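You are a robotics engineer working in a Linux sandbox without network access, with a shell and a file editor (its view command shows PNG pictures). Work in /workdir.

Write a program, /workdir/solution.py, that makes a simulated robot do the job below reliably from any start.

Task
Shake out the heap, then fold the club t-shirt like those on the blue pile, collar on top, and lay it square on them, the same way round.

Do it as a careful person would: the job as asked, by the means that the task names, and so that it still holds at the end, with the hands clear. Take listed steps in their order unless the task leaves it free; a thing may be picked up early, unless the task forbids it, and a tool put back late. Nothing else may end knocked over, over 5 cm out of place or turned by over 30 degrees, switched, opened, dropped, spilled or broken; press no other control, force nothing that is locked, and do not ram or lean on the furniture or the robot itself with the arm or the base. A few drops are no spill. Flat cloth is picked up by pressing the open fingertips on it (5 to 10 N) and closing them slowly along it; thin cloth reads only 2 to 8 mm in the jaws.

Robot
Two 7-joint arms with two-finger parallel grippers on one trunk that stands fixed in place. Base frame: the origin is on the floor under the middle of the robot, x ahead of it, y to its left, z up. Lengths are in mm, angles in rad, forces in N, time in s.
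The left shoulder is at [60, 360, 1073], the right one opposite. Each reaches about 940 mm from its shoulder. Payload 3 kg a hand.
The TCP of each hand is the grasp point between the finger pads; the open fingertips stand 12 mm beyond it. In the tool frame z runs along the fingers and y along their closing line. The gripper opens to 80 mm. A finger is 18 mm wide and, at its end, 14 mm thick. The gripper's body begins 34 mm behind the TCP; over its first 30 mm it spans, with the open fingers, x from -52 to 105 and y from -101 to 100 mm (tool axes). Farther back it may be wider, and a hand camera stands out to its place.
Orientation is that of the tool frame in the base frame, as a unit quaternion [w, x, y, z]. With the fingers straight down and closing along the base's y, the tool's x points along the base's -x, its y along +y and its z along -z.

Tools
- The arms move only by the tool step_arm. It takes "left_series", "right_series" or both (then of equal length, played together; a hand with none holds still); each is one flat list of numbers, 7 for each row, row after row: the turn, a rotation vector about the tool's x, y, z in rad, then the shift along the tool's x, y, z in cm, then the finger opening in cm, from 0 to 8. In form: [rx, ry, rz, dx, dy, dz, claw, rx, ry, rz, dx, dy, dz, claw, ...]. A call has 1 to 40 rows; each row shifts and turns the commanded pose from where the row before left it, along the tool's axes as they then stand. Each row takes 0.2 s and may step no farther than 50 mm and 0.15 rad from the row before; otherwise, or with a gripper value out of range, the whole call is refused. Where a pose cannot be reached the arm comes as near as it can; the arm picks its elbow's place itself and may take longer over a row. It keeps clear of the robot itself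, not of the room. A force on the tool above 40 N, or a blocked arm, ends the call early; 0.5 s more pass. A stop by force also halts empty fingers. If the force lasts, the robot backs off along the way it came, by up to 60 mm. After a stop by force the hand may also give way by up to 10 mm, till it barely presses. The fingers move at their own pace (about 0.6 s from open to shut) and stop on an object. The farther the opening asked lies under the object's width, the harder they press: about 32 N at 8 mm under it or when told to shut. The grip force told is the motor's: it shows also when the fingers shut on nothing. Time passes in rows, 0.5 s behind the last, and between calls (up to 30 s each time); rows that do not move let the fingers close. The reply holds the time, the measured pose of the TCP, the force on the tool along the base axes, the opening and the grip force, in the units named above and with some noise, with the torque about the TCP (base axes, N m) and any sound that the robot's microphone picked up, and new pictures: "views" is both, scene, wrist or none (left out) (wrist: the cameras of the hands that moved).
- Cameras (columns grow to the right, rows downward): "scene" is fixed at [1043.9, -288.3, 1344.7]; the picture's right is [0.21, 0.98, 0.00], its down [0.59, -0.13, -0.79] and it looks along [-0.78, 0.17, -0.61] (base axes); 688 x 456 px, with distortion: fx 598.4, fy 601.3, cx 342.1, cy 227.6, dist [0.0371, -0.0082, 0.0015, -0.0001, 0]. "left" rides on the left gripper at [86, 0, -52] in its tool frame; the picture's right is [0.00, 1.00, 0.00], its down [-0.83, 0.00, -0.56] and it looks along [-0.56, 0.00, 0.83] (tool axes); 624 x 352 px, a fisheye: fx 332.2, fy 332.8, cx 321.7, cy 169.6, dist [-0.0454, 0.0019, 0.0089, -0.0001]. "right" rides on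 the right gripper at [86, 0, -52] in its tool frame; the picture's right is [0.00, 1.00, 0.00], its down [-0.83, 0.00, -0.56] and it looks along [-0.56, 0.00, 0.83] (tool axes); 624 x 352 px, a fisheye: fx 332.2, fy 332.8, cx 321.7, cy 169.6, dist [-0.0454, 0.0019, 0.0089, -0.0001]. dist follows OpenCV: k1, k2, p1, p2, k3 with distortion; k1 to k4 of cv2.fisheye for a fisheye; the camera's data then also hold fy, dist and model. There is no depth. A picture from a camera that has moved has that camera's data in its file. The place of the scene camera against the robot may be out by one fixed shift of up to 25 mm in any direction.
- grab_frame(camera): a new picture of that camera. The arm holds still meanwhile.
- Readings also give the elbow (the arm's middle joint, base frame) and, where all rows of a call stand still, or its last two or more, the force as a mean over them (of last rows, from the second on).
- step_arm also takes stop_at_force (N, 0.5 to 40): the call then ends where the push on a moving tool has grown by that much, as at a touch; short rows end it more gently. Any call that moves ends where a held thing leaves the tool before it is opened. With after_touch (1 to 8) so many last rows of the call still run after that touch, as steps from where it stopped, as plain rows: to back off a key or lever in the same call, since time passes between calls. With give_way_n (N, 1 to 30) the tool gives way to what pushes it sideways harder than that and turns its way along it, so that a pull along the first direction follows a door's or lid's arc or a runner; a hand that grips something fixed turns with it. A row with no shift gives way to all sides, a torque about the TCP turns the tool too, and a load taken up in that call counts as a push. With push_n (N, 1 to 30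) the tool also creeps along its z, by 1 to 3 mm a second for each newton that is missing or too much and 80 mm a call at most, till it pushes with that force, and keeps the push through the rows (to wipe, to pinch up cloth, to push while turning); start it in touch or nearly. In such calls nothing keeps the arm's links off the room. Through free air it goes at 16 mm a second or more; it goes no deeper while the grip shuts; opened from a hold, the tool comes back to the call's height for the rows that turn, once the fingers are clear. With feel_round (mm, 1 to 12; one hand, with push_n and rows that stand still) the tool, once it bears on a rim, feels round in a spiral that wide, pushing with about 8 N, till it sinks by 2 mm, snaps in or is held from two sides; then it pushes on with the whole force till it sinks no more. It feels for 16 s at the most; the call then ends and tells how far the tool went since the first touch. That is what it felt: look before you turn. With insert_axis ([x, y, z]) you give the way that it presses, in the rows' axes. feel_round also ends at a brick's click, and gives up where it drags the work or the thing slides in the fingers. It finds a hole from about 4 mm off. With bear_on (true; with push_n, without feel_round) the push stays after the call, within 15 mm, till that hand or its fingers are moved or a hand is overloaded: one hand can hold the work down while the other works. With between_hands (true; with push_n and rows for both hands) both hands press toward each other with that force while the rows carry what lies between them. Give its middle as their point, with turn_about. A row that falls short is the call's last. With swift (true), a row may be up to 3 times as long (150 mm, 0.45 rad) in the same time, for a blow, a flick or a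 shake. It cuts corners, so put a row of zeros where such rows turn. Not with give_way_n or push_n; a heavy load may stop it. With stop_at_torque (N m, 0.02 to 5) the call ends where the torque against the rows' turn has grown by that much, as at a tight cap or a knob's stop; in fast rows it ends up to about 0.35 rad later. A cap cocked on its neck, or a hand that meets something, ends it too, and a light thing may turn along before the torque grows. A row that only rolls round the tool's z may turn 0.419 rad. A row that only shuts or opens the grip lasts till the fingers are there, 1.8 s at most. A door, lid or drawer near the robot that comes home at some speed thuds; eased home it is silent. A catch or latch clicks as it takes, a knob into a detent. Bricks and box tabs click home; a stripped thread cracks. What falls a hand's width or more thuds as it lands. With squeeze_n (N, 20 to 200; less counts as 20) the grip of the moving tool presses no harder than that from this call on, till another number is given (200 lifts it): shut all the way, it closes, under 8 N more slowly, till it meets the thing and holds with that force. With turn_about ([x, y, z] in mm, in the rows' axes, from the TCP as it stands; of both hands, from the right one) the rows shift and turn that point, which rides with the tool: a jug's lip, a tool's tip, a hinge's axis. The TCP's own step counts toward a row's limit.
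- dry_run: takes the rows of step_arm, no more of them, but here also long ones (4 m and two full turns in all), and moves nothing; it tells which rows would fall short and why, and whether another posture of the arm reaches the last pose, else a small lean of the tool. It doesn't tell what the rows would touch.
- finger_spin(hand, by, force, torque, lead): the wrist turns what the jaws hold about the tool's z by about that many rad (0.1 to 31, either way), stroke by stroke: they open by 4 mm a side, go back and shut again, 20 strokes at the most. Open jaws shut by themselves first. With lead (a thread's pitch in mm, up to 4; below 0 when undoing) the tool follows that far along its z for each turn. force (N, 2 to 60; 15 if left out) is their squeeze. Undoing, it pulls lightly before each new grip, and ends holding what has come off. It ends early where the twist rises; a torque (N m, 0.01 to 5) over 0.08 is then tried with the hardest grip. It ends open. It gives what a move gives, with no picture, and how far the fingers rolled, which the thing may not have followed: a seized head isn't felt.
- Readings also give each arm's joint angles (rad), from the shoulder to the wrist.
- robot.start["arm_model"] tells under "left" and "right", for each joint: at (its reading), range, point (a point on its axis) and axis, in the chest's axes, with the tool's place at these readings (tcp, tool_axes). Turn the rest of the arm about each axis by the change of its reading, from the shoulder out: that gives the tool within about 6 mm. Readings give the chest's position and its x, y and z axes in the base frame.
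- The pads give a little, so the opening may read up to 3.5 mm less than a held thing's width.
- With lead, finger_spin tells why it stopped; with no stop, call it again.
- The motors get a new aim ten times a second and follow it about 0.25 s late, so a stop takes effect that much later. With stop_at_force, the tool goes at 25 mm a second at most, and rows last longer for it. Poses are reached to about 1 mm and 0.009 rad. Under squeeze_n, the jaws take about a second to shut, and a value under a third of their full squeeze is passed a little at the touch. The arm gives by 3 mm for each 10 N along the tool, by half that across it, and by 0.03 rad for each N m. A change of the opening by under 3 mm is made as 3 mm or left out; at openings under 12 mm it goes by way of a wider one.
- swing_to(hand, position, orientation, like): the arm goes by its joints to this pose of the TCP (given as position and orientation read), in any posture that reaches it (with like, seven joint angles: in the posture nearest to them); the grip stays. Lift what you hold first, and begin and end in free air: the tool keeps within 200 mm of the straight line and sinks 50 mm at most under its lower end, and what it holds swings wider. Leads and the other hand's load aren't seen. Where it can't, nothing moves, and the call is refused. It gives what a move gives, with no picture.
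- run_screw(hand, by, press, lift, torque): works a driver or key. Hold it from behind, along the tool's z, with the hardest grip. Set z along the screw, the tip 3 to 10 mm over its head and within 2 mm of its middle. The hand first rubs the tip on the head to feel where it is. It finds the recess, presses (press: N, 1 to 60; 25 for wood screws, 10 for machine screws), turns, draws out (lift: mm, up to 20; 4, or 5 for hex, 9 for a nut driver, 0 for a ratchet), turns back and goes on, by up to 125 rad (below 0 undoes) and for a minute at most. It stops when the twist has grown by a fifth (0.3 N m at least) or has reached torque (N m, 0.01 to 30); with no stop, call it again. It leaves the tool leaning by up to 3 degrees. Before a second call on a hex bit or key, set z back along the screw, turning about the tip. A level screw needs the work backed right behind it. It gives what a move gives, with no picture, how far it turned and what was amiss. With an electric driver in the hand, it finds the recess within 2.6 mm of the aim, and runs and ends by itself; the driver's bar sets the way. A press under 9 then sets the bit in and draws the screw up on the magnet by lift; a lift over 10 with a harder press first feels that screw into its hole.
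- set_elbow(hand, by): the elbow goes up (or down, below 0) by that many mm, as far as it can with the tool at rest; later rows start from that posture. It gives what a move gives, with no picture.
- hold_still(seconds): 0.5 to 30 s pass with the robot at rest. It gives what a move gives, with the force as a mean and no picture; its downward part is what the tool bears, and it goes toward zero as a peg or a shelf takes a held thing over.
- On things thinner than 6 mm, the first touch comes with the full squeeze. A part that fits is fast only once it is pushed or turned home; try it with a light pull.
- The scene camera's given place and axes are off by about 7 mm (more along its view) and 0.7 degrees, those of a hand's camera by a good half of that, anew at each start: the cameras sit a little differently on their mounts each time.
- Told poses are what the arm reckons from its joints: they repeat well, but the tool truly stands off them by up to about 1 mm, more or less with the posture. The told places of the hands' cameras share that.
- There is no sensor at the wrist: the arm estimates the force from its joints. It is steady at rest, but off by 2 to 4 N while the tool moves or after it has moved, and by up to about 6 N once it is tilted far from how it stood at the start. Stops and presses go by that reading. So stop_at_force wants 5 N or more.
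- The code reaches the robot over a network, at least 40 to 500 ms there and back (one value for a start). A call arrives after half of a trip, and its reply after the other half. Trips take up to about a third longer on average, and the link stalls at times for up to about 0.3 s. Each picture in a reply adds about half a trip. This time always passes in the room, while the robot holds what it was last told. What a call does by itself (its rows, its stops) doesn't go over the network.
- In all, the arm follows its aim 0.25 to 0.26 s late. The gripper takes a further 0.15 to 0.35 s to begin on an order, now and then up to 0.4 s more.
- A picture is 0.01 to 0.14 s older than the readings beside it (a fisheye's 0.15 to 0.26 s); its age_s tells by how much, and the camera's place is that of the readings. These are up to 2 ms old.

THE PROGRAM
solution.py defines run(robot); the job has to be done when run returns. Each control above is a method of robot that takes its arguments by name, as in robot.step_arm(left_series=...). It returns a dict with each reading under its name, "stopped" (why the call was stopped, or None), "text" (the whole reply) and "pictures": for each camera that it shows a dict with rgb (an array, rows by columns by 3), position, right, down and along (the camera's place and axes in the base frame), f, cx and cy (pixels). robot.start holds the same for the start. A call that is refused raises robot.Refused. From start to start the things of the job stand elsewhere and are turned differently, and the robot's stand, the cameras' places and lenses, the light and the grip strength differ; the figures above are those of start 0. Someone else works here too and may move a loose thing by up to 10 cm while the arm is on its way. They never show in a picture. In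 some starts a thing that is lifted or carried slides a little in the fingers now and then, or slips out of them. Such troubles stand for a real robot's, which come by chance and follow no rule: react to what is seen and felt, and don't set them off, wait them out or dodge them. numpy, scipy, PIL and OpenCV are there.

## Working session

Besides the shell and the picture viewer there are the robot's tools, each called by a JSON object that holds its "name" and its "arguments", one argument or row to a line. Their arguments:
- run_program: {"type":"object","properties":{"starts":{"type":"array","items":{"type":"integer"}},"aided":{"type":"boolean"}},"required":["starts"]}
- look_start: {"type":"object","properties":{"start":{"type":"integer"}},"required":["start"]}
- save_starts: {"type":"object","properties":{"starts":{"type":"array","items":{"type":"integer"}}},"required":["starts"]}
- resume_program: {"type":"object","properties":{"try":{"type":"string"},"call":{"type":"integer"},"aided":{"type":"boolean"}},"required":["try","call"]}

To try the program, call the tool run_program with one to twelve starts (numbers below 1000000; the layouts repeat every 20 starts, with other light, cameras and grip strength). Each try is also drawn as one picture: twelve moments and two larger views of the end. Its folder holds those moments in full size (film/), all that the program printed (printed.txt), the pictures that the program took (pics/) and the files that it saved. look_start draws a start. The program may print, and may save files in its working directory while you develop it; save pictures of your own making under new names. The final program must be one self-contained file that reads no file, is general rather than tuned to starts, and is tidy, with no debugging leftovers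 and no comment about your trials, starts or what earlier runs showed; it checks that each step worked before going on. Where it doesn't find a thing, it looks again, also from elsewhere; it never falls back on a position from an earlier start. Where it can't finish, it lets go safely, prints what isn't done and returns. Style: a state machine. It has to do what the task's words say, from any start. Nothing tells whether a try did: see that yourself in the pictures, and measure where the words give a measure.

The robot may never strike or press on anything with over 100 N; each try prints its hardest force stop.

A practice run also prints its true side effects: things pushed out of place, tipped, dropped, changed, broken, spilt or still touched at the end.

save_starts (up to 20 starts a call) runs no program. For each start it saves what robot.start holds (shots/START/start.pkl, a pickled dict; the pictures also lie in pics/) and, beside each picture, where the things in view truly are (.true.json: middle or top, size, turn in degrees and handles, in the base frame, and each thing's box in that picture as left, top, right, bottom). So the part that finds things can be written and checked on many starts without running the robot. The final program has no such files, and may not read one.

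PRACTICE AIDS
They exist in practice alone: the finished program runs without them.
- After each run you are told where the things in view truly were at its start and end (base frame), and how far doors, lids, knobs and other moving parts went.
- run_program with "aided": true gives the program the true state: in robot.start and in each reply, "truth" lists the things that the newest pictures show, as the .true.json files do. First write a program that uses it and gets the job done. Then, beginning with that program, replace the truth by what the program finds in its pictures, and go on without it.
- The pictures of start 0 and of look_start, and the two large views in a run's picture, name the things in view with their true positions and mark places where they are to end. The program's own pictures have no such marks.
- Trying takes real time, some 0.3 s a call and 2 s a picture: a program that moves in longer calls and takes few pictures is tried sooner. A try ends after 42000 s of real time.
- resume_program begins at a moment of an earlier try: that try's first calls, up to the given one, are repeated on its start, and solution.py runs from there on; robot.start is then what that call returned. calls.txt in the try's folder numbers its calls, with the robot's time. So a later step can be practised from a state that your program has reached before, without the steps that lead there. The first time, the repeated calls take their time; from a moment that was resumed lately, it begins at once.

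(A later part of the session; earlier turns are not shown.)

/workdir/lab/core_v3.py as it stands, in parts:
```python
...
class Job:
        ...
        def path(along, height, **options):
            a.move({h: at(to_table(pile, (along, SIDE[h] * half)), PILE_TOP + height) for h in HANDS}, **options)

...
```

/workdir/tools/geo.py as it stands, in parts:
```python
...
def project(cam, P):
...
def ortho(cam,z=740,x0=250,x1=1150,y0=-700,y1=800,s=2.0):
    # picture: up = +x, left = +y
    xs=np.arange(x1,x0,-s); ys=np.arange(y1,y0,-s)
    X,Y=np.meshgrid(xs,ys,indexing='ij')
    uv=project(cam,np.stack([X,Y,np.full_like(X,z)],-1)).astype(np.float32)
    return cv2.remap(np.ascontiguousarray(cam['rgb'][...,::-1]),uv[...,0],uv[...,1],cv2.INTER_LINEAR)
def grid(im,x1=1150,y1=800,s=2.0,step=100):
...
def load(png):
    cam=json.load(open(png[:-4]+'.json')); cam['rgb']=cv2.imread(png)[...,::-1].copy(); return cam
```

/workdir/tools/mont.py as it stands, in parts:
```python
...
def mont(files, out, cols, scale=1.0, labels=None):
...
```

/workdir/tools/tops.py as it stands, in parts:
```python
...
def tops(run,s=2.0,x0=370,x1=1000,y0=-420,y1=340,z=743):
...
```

View /workdir/view/a.png

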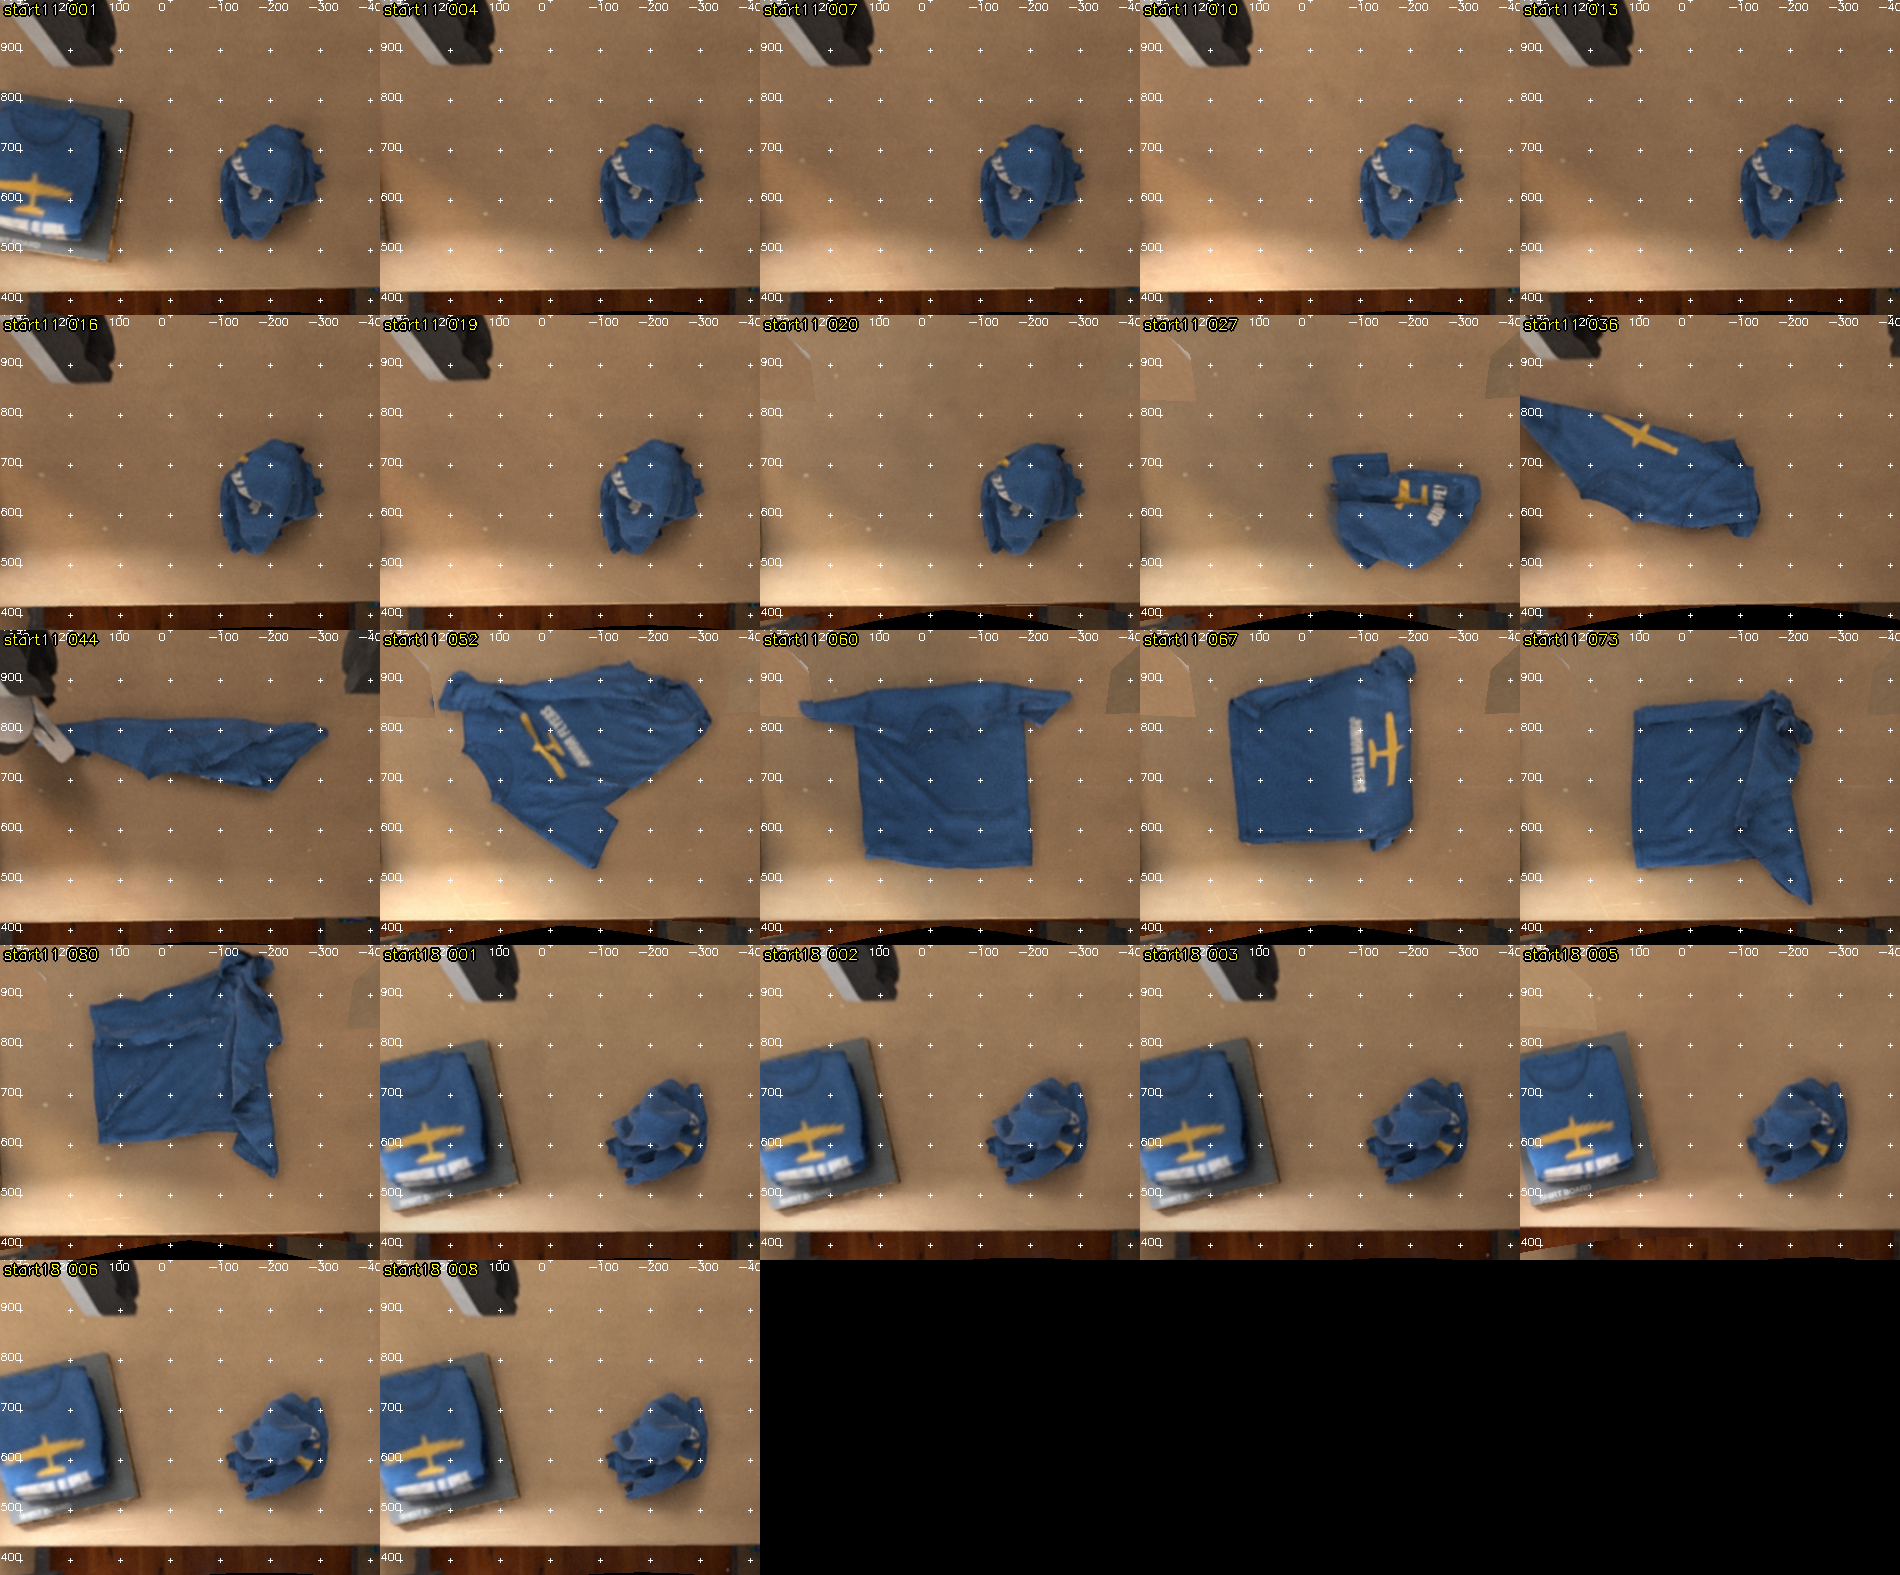

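```bash
cd /workdir; cat runs/009_start11/calls.txt | cut -c1-150 | head -70; ls runs/009_start11/pics | grep png | tr '\n' ' '; cat tools/mont.py; ls batch/b1 | wc -l
```

```text
1 2.5 s step_arm
2 11.1 s step_arm
3 14.6 s step_arm
4 21.4 s step_arm
5 24.9 s step_arm
6 29.5 s step_arm
7 33.5 s step_arm
8 38.1 s step_arm
9 41.8 s step_arm
10 46.4 s step_arm
11 50.1 s step_arm
12 54.8 s step_arm
13 58.7 s step_arm
14 62.1 s step_arm
15 68.4 s step_arm
16 72.3 s step_arm
17 75.6 s step_arm
18 83.7 s step_arm
19 96.9 s step_arm
20 100.6 s step_arm
21 103.7 s step_arm
22 110.2 s step_arm
23 113.5 s step_arm
24 123.1 s step_arm
25 126.0 s step_arm
26 129.1 s step_arm
27 132.0 s step_arm
28 137.9 s step_arm
29 141.3 s step_arm
30 151.9 s step_arm
31 155.4 s step_arm
32 158.2 s step_arm
33 161.4 s step_arm
34 171.1 s step_arm
35 182.4 s step_arm
36 186.0 s step_arm
37 190.0 s step_arm
38 193.2 s step_arm
39 202.3 s step_arm
40 213.8 s step_arm
41 215.9 s step_arm
42 221.3 s step_arm
43 231.7 s step_arm
44 233.1 s step_arm
45 244.9 s step_arm
46 248.2 s step_arm
47 250.1 s step_arm
48 253.7 s step_arm
49 262.7 s step_arm
50 274.8 s step_arm
51 278.1 s step_arm
52 281.8 s step_arm
53 291.9 s step_arm
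54 294.0 s step_arm
000_left.png 000_right.png 000_scene.png 001_left.png 001_right.png 004_left.png 004_right.png 007_left.png 007_right.png 010_left.png 010_right.png 013_left.png 013_right.png 016_left.png 016_right.png 019_left.png 019_right.png 020_left.png 020_right.png 027_left.png 027_right.png 036_right.png 044_right.png 052_left.png 052_right.png 060_left.png 060_right.png 067_left.png 067_right.png 073_left.png 073_right.png 080_left.png 080_right.png import sys, cv2, numpy as np
def mont(files, out, cols, scale=1.0, labels=None):
    ims=[cv2.imread(f) if isinstance(f,str) else f for f in files]
    ims=[cv2.resize(i,None,fx=scale,fy=scale,interpolation=cv2.INTER_AREA if scale<1 else cv2.INTER_CUBIC) for i in ims]
    h=max(i.shape[0] for i in ims); w=max(i.shape[1] for i in ims)
    rows=(len(ims)+cols-1)//cols
    M=np.zeros((rows*h,cols*w,3),np.uint8)
    for k,i in enumerate(ims):
        y,x=k//cols*h,k%cols*w
        M[y:y+i.shape[0],x:x+i.shape[1]]=i
        t=labels[k] if labels else (files[k].split('/')[-1][:-4] if isinstance(files[k],str) else str(k))
        cv2.putText(M,str(t),(x+3,y+14),0,0.5,(0,0,0),3); cv2.putText(M,str(t),(x+3,y+14),0,0.5,(0,255,255),1)
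    cv2.imwrite(out,M)
if __name__=='__main__':
    mont(sys.argv[4:],sys.argv[1],int(sys.argv[2]),float(sys.argv[3]))
40
```

View /workdir/runs/009_start11/film.png

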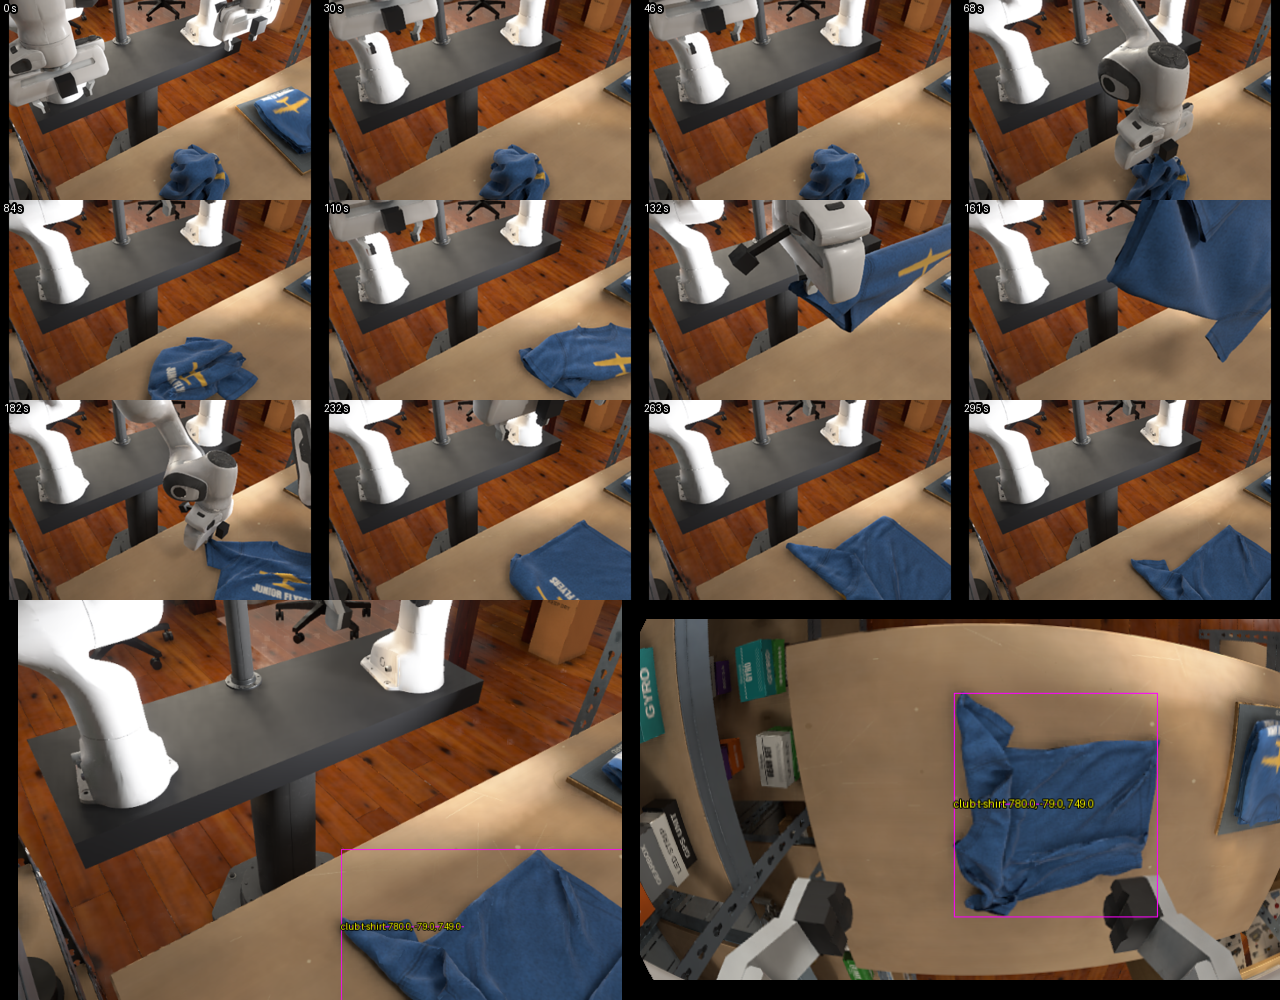

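```bash
cd /workdir; python3 tools/mont.py view/a.png 2 1.4 runs/009_start11/pics/001_left.png runs/009_start11/pics/004_left.png runs/009_start18/pics/008_left.png runs/009_start18/pics/001_left.png; ls runs/009_start18/pics; for f in batch/b1/*.txt; do echo $f $(grep -c 'fit' $f) $(grep -c 'hang_from_tip ->' $f) $(grep -o "'t': [0-9]*" $f) $(grep -c 'fold_far_side ->' $f) $(grep -o "'lo.*'board" $f | tr -d ' '); done
```

```text
000_left.json
000_left.png
000_right.json
000_right.png
000_scene.json
000_scene.png
001_left.json
001_left.png
001_right.json
001_right.png
002_left.json
002_left.png
002_right.json
002_right.png
003_left.json
003_left.png
003_right.json
003_right.png
005_left.json
005_left.png
005_right.json
005_right.png
006_left.json
006_left.png
006_right.json
006_right.png
008_left.json
008_left.png
008_right.json
008_right.png
batch/b1/20.txt 0 0 't': 66 0 'lo':[77.0,-335.0],'hi':[71.0,-239.0],'z':[-54.0,36.0],'neck':[71.0,-231.0],'board
batch/b1/21.txt 8 1 't': 294 0 'lo':[73.0,-615.0],'hi':[152.0,-332.0],'z':[-54.0,-20.0],'neck':[131.0,-468.0],'board
batch/b1/22.txt 8 1 't': 299 0 'lo':[-10.0,-675.0],'hi':[225.0,-412.0],'z':[-54.0,-21.0],'neck':[113.0,-773.0],'board
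batch/b1/23.txt 6 2 't': 301 0 'lo':[-93.0,-635.0],'hi':[116.0,-378.0],'z':[-54.0,-14.0],'neck':[17.0,-730.0],'board
batch/b1/24.txt 0 0 't': 65 0 'lo':[-74.0,-483.0],'hi':[-46.0,-383.0],'z':[-54.0,21.0],'neck':[-120.0,-410.0],'board
batch/b1/25.txt 7 2 't': 291 0 'lo':[-72.0,-654.0],'hi':[71.0,-406.0],'z':[-54.0,-19.0],'neck':[-71.0,-755.0],'board
batch/b1/26.txt 5 4 't': 292 0 'lo':[-97.0,-648.0],'hi':[92.0,-413.0],'z':[-72.0,13.0],'neck':[-35.0,-738.0],'board
batch/b1/27.txt 6 3 't': 292 0 'lo':[-147.0,-642.0],'hi':[-40.0,-387.0],'z':[-54.0,-9.0],'neck':[-174.0,-743.0],'board
batch/b1/28.txt 0 0 't': 63 0 'lo':[20.0,-424.0],'hi':[54.0,-372.0],'z':[-54.0,22.0],'neck':[23.0,-292.0],'board
batch/b1/29.txt 10 3 't': 435 1 'lo':[-27.0,-713.0],'hi':[50.0,-425.0],'z':[-54.0,-5.0],'neck':[120.0,-341.0],'board
batch/b1/30.txt 6 1 't': 333 1 'lo':[54.0,-6.0],'hi':[59.0,84.0],'z':[-54.0,59.0],'neck':[125.0,24.0],'board
batch/b1/31.txt 6 3 't': 294 0 'lo':[-6.0,-587.0],'hi':[98.0,-404.0],'z':[-54.0,-5.0],'neck':[89.0,-687.0],'board
batch/b1/32.txt 4 1 't': 299 1 'lo':[-54.0,-43.0],'hi':[-1.0,132.0],'z':[-54.0,64.0],'neck':[-82.0,113.0],'board
batch/b1/33.txt 5 4 't': 295 0 'lo':[-34.0,-630.0],'hi':[165.0,-426.0],'z':[-54.0,1.0],'neck':[251.0,-560.0],'board
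batch/b1/34.txt 8 2 't': 292 0 'lo':[153.0,-598.0],'hi':[-1.0,-377.0],'z':[65.0,532.0],'neck':[88.0,-688.0],'board
batch/b1/35.txt 3 5 't': 291 0 'lo':[54.0,-586.0],'hi':[-44.0,-396.0],'z':[151.0,508.0],'neck':[18.0,-385.0],'board
batch/b1/36.txt 0 2 't': 121 0 'lo':[-345.0,-854.0],'hi':[-266.0,-806.0],'z':[-794.0,-728.0],'neck':[-449.0,-909.0],'board
batch/b1/37.txt 8 2 't': 292 0 'lo':[134.0,-651.0],'hi':[153.0,-350.0],'z':[221.0,517.0],'neck':[13.0,-489.0],'board
batch/b1/38.txt 3 7 't': 292 0 'lo':[115.0,-392.0],'hi':[125.0,-208.0],'z':[-54.0,14.0],'neck':[141.0,-139.0],'board
batch/b1/39.txt 9 1 't': 293 0 'lo':[84.0,-732.0],'hi':[194.0,-491.0],'z':[-54.0,3.0],'neck':[169.0,-836.0],'board
batch/b1/40.txt 0 0 't': 65 0 'lo':[63.0,-341.0],'hi':[103.0,-288.0],'z':[-54.0,22.0],'neck':[150.0,-224.0],'board
batch/b1/41.txt 2 1 't': 280 1 'lo':[18.0,-141.0],'hi':[31.0,-15.0],'z':[-54.0,49.0],'neck':[75.0,-122.0],'board
batch/b1/42.txt 6 2 't': 291 0 'lo':[33.0,-585.0],'hi':[233.0,-401.0],'z':[-54.0,-6.0],'neck':[159.0,-687.0],'board
batch/b1/43.txt 8 2 't': 292 0 'lo':[107.0,-611.0],'hi':[-44.0,-425.0],'z':[-8.0,440.0],'neck':[25.0,-525.0],'board
batch/b1/44.txt 0 0 't': 59 0 'lo':[-77.0,-450.0],'hi':[-62.0,-376.0],'z':[-54.0,1.0],'neck':[44.0,-431.0],'board
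batch/b1/45.txt 9 1 't': 359 1 'lo':[36.0,-4.0],'hi':[37.0,110.0],'z':[-54.0,68.0],'neck':[87.0,38.0],'board
batch/b1/46.txt 4 1 't': 292 1 'lo':[39.0,-57.0],'hi':[48.0,17.0],'z':[-50.0,57.0],'neck':[105.0,-35.0],'board
batch/b1/47.txt 8 2 't': 431 1 'lo':[177.0,-530.0],'hi':[151.0,-299.0],'z':[-54.0,25.0],'neck':[90.0,-366.0],'board
batch/b1/48.txt 0 0 't': 69 0 'lo':[-10.0,-407.0],'hi':[33.0,-371.0],'z':[-54.0,33.0],'neck':[-8.0,-367.0],'board
batch/b1/49.txt 6 1 't': 291 0 'lo':[106.0,-648.0],'hi':[106.0,-370.0],'z':[20.0,468.0],'neck':[128.0,-740.0],'board
batch/b1/50.txt 6 1 't': 337 1 'lo':[-67.0,0.0],'hi':[14.0,176.0],'z':[-54.0,42.0],'neck':[-0.0,123.0],'board
batch/b1/51.txt 7 2 't': 346 1 'lo':[30.0,-7.0],'hi':[28.0,78.0],'z':[-54.0,54.0],'neck':[106.0,39.0],'board
batch/b1/52.txt 5 4 't': 292 0 'lo':[102.0,-666.0],'hi':[-42.0,-397.0],'z':[88.0,442.0],'neck':[38.0,-757.0],'board
batch/b1/53.txt 3 8 't': 293 0 'lo':[18.0,-376.0],'hi':[-10.0,-412.0],'z':[134.0,441.0],'neck':[36.0,-408.0],'board
batch/b1/54.txt 6 3 't': 291 0 'lo':[136.0,-610.0],'hi':[163.0,-398.0],'z':[135.0,499.0],'neck':[175.0,-705.0],'board
batch/b1/55.txt 7 2 't': 292 0 'lo':[41.0,-647.0],'hi':[227.0,-388.0],'z':[-54.0,19.0],'neck':[110.0,-744.0],'board
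batch/b1/56.txt 7 2 't': 293 0 'lo':[66.0,-685.0],'hi':[285.0,-407.0],'z':[-54.0,11.0],'neck':[111.0,-326.0],'board
batch/b1/57.txt 3 5 't': 292 0 'lo':[77.0,-637.0],'hi':[-36.0,-363.0],'z':[255.0,528.0],'neck':[61.0,-272.0],'board
batch/b1/58.txt 4 1 't': 342 1 'lo':[56.0,-13.0],'hi':[57.0,101.0],'z':[-54.0,56.0],'neck':[155.0,-2.0],'board
batch/b1/59.txt 5 4 't': 291 0 'lo':[92.0,-791.0],'hi':[83.0,-559.0],'z':[-54.0,47.0],'neck':[99.0,-564.0],'board
```

View /workdir/view/a.png

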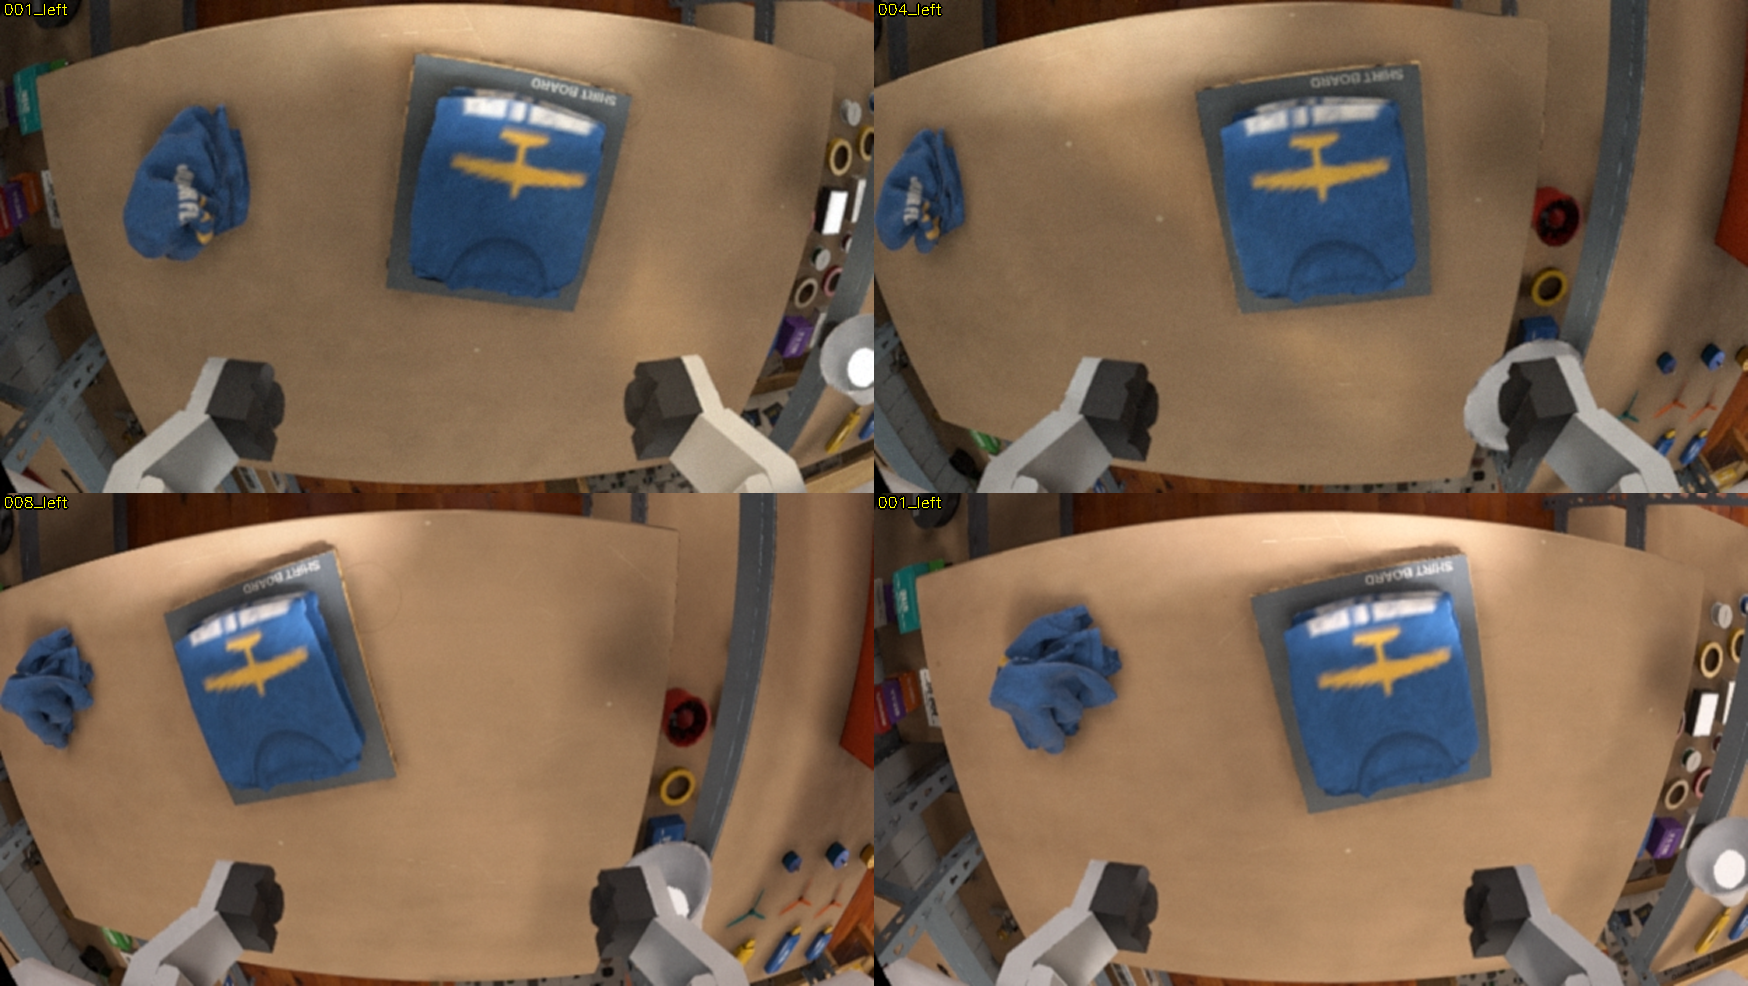

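```bash
cd /workdir; cat tools/geo.py; python3 - <<'EOF'
import cv2,glob,json,numpy as np,sys
sys.path.insert(0,'tools')
from mont import mont
F=['runs/009_start18/pics/%s_left.png'%n for n in('001','003','005','006','008')]+['runs/009_start11/pics/%s_left.png'%n for n in('001','004','020')]
ims=[]
for f in F:
    im=cv2.resize(cv2.imread(f)[150:352,400:624],None,fx=2,fy=2,interpolation=cv2.INTER_CUBIC)
    for u in range(400,624,50):
        for v in range(150,352,50): cv2.drawMarker(im,((u-400)*2,(v-150)*2),(0,255,0),0,5)
    ims.append(im); print(f,json.load(open(f[:-3]+'json'))['position'])
mont(ims,'view/a.png',4,1,[f[-22:] for f in F])
EOF
```

```text
import numpy as np, cv2, json, pickle
def project(cam, P):
    P=np.asarray(P,float); d=P-np.asarray(cam['position'])
    x=d@np.asarray(cam['right']); y=d@np.asarray(cam['down']); z=d@np.asarray(cam['along'])
    k=cam['dist']
    if cam['model']=='fisheye':
        r=np.hypot(x,y)+1e-9; th=np.arctan2(r,z); t2=th*th
        s=th*(1+t2*(k[0]+t2*(k[1]+t2*(k[2]+t2*k[3]))))/r
        u,v=x*s,y*s; ok=th<1.25
    else:
        zz=np.maximum(z,1e-3); a,b=x/zz,y/zz; r2=a*a+b*b; g=1+r2*(k[0]+r2*(k[1]+r2*k[4]))
        u=a*g+2*k[2]*a*b+k[3]*(r2+2*a*a); v=b*g+k[2]*(r2+2*b*b)+2*k[3]*a*b; ok=(z>1)&(r2<1.2)
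    U=np.where(ok,cam['f']*u+cam['cx'],-1e4); V=np.where(ok,cam['fy']*v+cam['cy'],-1e4)
    return np.stack([U,V],-1)
def ortho(cam,z=740,x0=250,x1=1150,y0=-700,y1=800,s=2.0):
    # picture: up = +x, left = +y
    xs=np.arange(x1,x0,-s); ys=np.arange(y1,y0,-s)
    X,Y=np.meshgrid(xs,ys,indexing='ij')
    uv=project(cam,np.stack([X,Y,np.full_like(X,z)],-1)).astype(np.float32)
    return cv2.remap(np.ascontiguousarray(cam['rgb'][...,::-1]),uv[...,0],uv[...,1],cv2.INTER_LINEAR)
def grid(im,x1=1150,y1=800,s=2.0,step=100):
    im=im.copy()
    for x in range(0,1500,step):
        r=int((x1-x)/s)
        if 0<=r<im.shape[0]:
            cv2.putText(im,str(x),(0,r),0,0.35,(255,255,255),1)
            for y in range(-1000,1000,step):
                c=int((y1-y)/s); cv2.drawMarker(im,(c,r),(255,255,255),0,5,1)
    for y in range(-1000,1000,step):
        c=int((y1-y)/s); cv2.putText(im,str(y),(c-12,10),0,0.35,(255,255,255),1)
    return im
def load(png):
    cam=json.load(open(png[:-4]+'.json')); cam['rgb']=cv2.imread(png)[...,::-1].copy(); return cam
runs/009_start18/pics/001_left.png [475.3, 151.2, 1280.5]
runs/009_start18/pics/003_left.png [475.0, 301.4, 1281.1]
runs/009_start18/pics/005_left.png [475.0, 30.9, 1280.7]
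runs/009_start18/pics/006_left.png [555.2, 151.6, 1280.9]
runs/009_start18/pics/008_left.png [475.7, 452.1, 1280.5]
runs/009_start11/pics/001_left.png [474.4, 150.5, 1281.6]
runs/009_start11/pics/004_left.png [480.6, 465.0, 1281.1]
runs/009_start11/pics/020_left.png [478.6, 70.3, 1282.1]
```

View /workdir/view/a.png

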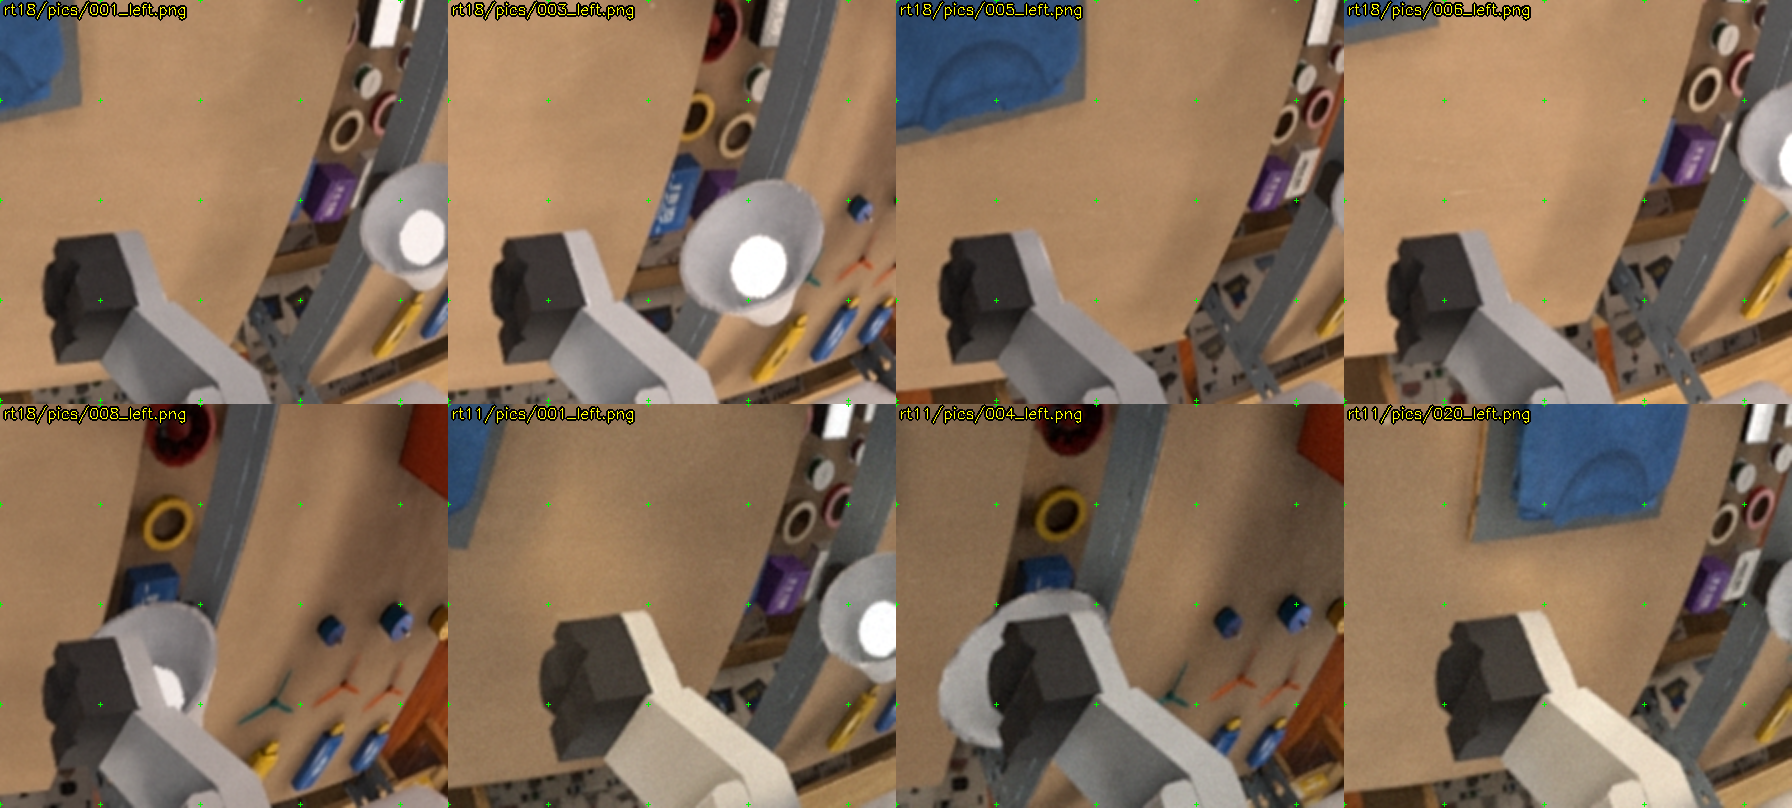

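```bash
cd /workdir; python3 - <<'EOF'
import sys; sys.path.insert(0,'tools')
from geo import *
from scipy.optimize import least_squares
L=lambda n:load(f'runs/009_start18/pics/{n}_left.png')
def tri(obs):
    r=least_squares(lambda p:np.concatenate([project(L(n),p)-(400+u/2,150+v/2) for n,u,v in obs]),[800,700,1000]); print(np.round(r.x),np.round(r.fun,1))
tri([('001',423,237),('003',758-448,265),('008',165,690-404)])
tri([('001',361,228),('003',681-448,262),('006',1739-1344,150)])
tri([('001',425,163),('003',775-448,180),('008',180,602-404)])
tri([('001',352,130),('003',736-448,135)]) # tape
tri([('003',861-448,208),('008',330,630-404)]) # motor on shelf
EOF
```

```text
[800. 679. 979.] [-1.9 -1.2  1.8 -1.6 -0.4  2.4]
[786. 590. 970.] [ 0.5  1.8 -0.6 -2.1  0.3  0.5]
[746. 692. 941.] [ 0.7 -0.3 -1.  -0.2  0.4  0.4]
[927. 962. 594.] [-0.  -0.3  0.   0.3]
[851. 943. 888.] [-0.1 -0.4  0.1  0.3]
```

```bash
cd /workdir
python3 - <<'EOF'
import sys; sys.path.insert(0,'tools')
from tops import *
T=[t for t in tops('runs/009_start11',1.25,430,1000,-360,280) if t[0] in('036','044','052','060','067','073','080')]
ims=[np.clip(t[1]*1.5,0,255).astype(np.uint8) for t in T]
mont(ims,'view/a.png',4,1,[t[0] for t in T])
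EOF
ls runs/006_start18/pics runs/006_start11/pics | grep png | tr '\n' ' '; grep -A1 -E 'laid|flat|held|shut' runs/006_start11/printed.txt | cut -c1-200
```

```text
000_left.png 000_right.png 000_scene.png 003_left.png 003_right.png 007_left.png 007_right.png 009_left.png 009_right.png 010_right.png 017_left.png 017_right.png 018_left.png 018_right.png 020_left.png 020_right.png 023_left.png 023_right.png 023_scene.png 029_left.png 029_right.png 030_left.png 030_right.png 032_left.png 032_right.png 035_left.png 035_right.png 035_scene.png 039_left.png 039_right.png 041_left.png 041_right.png 042_left.png 042_right.png 045_left.png 045_right.png 045_scene.png 048_left.png 048_right.png 050_left.png 050_right.png 051_left.png 051_right.png 000_left.png 000_right.png 000_scene.png 003_left.png 003_right.png 007_left.png 007_right.png 009_left.png 009_right.png 010_right.png 017_left.png 017_right.png 018_left.png 018_right.png 020_left.png 020_right.png 023_left.png 023_right.png 023_scene.png 027_left.png 027_right.png 029_left.png 029_right.png 030_left.png 030_right.png 033_left.png 033_right.png 033_scene.png 037_scene.png 038_scene.png 039_left.png 039_right.png laid1 n33 t32.5 r412 l[624,165,1186] e0/0.00 F[-2,0,0] g80.1 r[625,-165,1186] e1/0.01 F[0,-1,0] g79.5 
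   own [[581, -155, 742], [600, -153, 763], [692, -116, 741], [509, -156, 743]] [702, -83, 755] 0.26
--
shut n9 t45.8 r643 r[546,-83,782] e1/0.01 F[1,-1,0] g4.8 
   own [[581, -155, 742], [599, -153, 762], [690, -114, 741], [518, -147, 745]] [689, -76, 753] 0.25
--
laid2 n44 t65.3 r997 l[625,165,1186] e1/0.00 F[-2,0,0] g80.1 r[625,-166,1185] e1/0.00 F[-1,0,-1] g80.1 
   own [[636, 37, 767], [684, 69, 744], [582, 65, 750], [557, -270, 743]] [529, -207, 742] 0.37
--
shut n9 t74.8 r1168 l[664,59,783] e1/0.01 F[0,0,-1] g7.5 r[588,-333,782] e1/0.00 F[0,0,-1] g3.3 
   own [[654, 37, 771], [656, 60, 758], [603, 70, 747], [557, -272, 748]] [537, -207, 745] 0.35
--
held {'left': 1, 'right': 3} w 436.29999999999995
out n3 t83.3 r1391 l[699,219,1202] e2/0.01 F[-1,-1,0] g7.5 r[701,-219,1201] e1/0.00 F[-1,0,1] g3.3 
--
laid3 n41 t96.7 r1662 l[625,166,1186] e1/0.00 F[-1,1,-1] g80.1 r[625,-166,1185] e1/0.00 F[0,1,-2] g77.7 
   own [[763, 84, 742], [478, 198, 742], [513, 183, 741], [531, -188, 741]] [511, -90, 742] 0.48
--
shut n9 t109.7 r1890 l[728,85,783] e1/0.01 F[0,1,-2] g3.6 r[464,-207,783] e3/0.00 F[0,0,-1] g3.6 
   own [[759, 92, 779], [487, 199, 742], [519, 182, 741], [522, -180, 744]] [508, -92, 742] 0.42
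--
held {'left': 0, 'right': 3} w 396.2
out n3 t119.7 r2097 l[699,199,1301] e2/0.01 F[-1,-1,-1] g3.6 r[700,-197,1300] e1/0.00 F[0,0,-1] g3.3 
--
laid4 n38 t133.1 r2344 l[625,167,1185] e2/0.01 F[0,1,0] g80.1 r[625,-164,1186] e1/0.00 F[0,0,-1] g80.1 
   own [[504, 203, 770], [725, 238, 745], [793, -128, 741], [560, -158, 751]] [569, -212, 754] 0.72
--
shut n9 t146.8 r2615 l[709,220,782] e4/0.01 F[-1,0,0] g3.6 r[475,-171,783] e2/0.01 F[-1,1,-1] g6.0 
   own [[499, 229, 753], [725, 233, 785], [788, -121, 741], [547, -157, 753]] [562, -194, 765] 0.7
--
held {'left': 1, 'right': 3} w 524.3
out n3 t156.5 r2856 l[700,262,1300] e1/0.01 F[0,-2,-1] g3.6 r[700,-263,1300] e1/0.00 F[-1,2,-1] g6.0 
--
laid5 n37 t168.1 r3119 l[624,165,1188] e3/0.01 F[-1,0,0] g79.8 r[624,-166,1188] e3/0.01 F[-1,0,-1] g80.1 
   own [[610, 61, 742], [485, 265, 747], [732, 6, 748], [526, -205, 752]] [573, -226, 742] 0.49
--
shut n9 t177.3 r3271 l[699,11,783] e1/0.01 F[0,0,0] g3.9 r[430,-251,782] e2/0.00 F[0,0,-2] g4.2 
   own [[610, 61, 742], [485, 265, 747], [729, 14, 777], [516, -207, 767]] [570, -214, 757] 0.46
```

View /workdir/view/a.png

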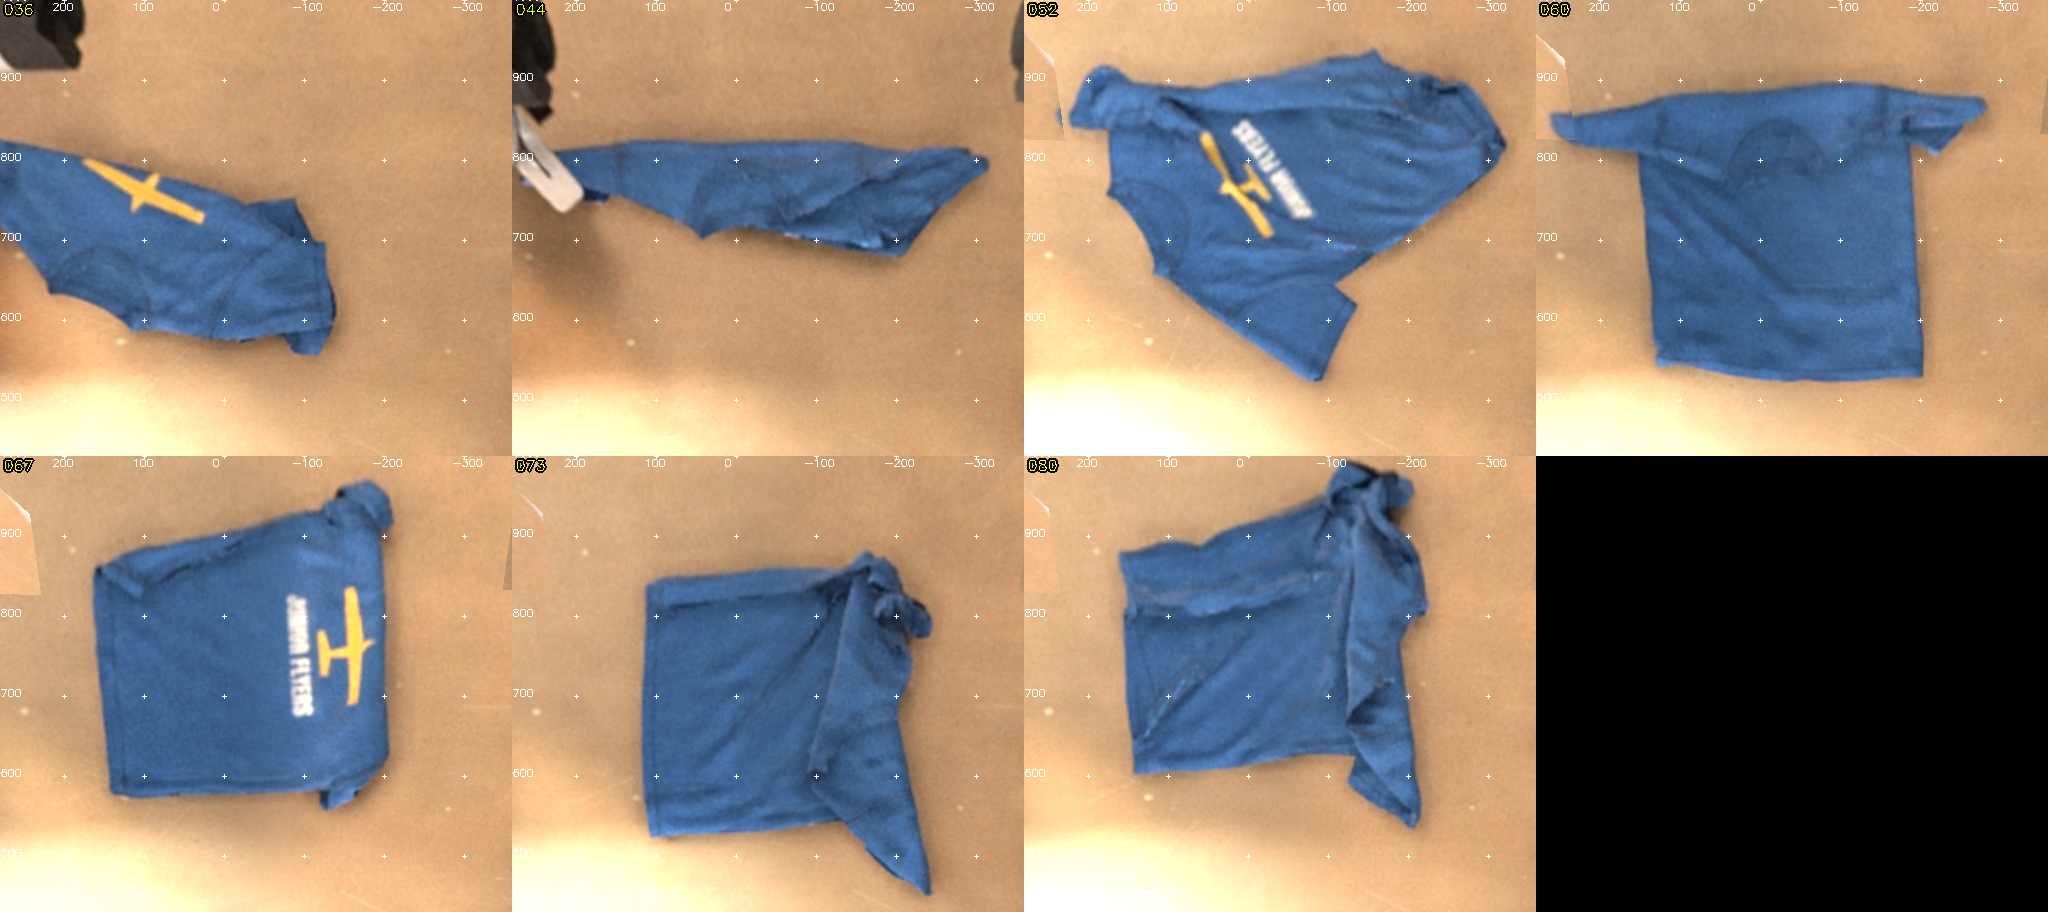

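```bash
cd /workdir; python3 - <<'EOF'
import sys; sys.path.insert(0,'tools')
from geo import *; from mont import mont
def top(run,n,s=1.25,x0=400,x1=970,y0=-340,y1=300,z=743):
    C=[load(f'{run}/pics/{n}_{h}.png') for h in('left','right')]
    X,Y=np.meshgrid(np.arange(x1,x0,-s),np.arange(y1,y0,-s),indexing='ij'); acc=0; W=1e-9
    for c in C:
        uv=project(c,np.stack([X,Y,np.full_like(X,z)],-1)); u,v=uv[...,0],uv[...,1]; a=np.abs(u-c['cx'])
        w=((u>1)&(u<622)&(v>1)&(v<350))*np.where((v>228)&(a>80)&(a<160+.9*(v-228)),1e-4,1)*np.exp(-a/25)*1e6
        acc=acc+ortho(c,z,x0,x1,y0,y1,s)*w[...,None]; W=W+w
    return grid(np.clip(acc/W[...,None]*1.3,0,255).astype(np.uint8),x1,y1,s)
L=[('18','029'),('18','051'),('11','017'),('11','029'),('11','033'),('11','039')]
import json
for r in('18','11'):
    import glob
    print(r,[(f[-13:-10],round(json.load(open(f))['position'][2])) for f in sorted(glob.glob(f'runs/006_start{r}/pics/*_left.json'))])
EOF
sed -n 18,80p runs/006_start11/printed.txt | cut -c1-140 | grep -n -E 'laid|held'
```

```text
18 [('000', 1137), ('003', 1236), ('007', 1271), ('009', 1154), ('017', 1271), ('018', 808), ('020', 834), ('023', 1253), ('027', 1272), ('029', 806), ('030', 835), ('033', 1353), ('039', 1272)]
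11 [('000', 1074), ('003', 1235), ('007', 1271), ('009', 1153), ('017', 1270), ('018', 810), ('020', 835), ('023', 1253), ('029', 1272), ('030', 808), ('032', 836), ('035', 1353), ('039', 1270), ('041', 807), ('042', 835), ('045', 1352), ('048', 1273), ('050', 807), ('051', 835)]
7:held {'left': 1, 'right': 3} w 436.29999999999995
10:laid3 n41 t96.7 r1662 l[625,166,1186] e1/0.00 F[-1,1,-1] g80.1 r[625,-166,1185] e1/0.00 F[0,1,-2] g77.7 
19:held {'left': 0, 'right': 3} w 396.2
22:laid4 n38 t133.1 r2344 l[625,167,1185] e2/0.01 F[0,1,0] g80.1 r[625,-164,1186] e1/0.00 F[0,0,-1] g80.1 
31:held {'left': 1, 'right': 3} w 524.3
34:laid5 n37 t168.1 r3119 l[624,165,1188] e3/0.01 F[-1,0,0] g79.8 r[624,-166,1188] e3/0.01 F[-1,0,-1] g80.1 
```

```bash
cd /workdir; cat > tools/top.py <<'EOF'
import sys; sys.path.insert(0,'/workdir/tools')
from geo import *; from mont import mont; import os
def top(run,n,s=1.25,x0=400,x1=970,y0=-340,y1=300,z=743,gain=1.3):
    C=[load(f'{run}/pics/{n}_{h}.png') for h in('left','right') if os.path.exists(f'{run}/pics/{n}_{h}.png')]
    X,Y=np.meshgrid(np.arange(x1,x0,-s),np.arange(y1,y0,-s),indexing='ij'); acc=0; W=1e-9
    for c in C:
        uv=project(c,np.stack([X,Y,np.full_like(X,z)],-1)); u,v=uv[...,0],uv[...,1]; a=np.abs(u-c['cx'])
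        w=((u>1)&(u<622)&(v>1)&(v<350))*np.where((v>228)&(a>80)&(a<160+.9*(v-228)),1e-4,1)*np.exp(-a/25)*1e6
        acc=acc+ortho(c,z,x0,x1,y0,y1,s)*w[...,None]; W=W+w
    return grid(np.clip(acc/W[...,None]*gain,0,255).astype(np.uint8),x1,y1,s)
EOF
python3 - <<'EOF'
import sys; sys.path.insert(0,'tools')
from top import *
L=[('18','017'),('18','027'),('18','039'),('11','017'),('11','029'),('11','039'),('11','048')]
mont([top('runs/006_start'+r,n) for r,n in L],'view/a.png',4,1,[r+' '+n for r,n in L])
EOF
```

```text
(no output)
```

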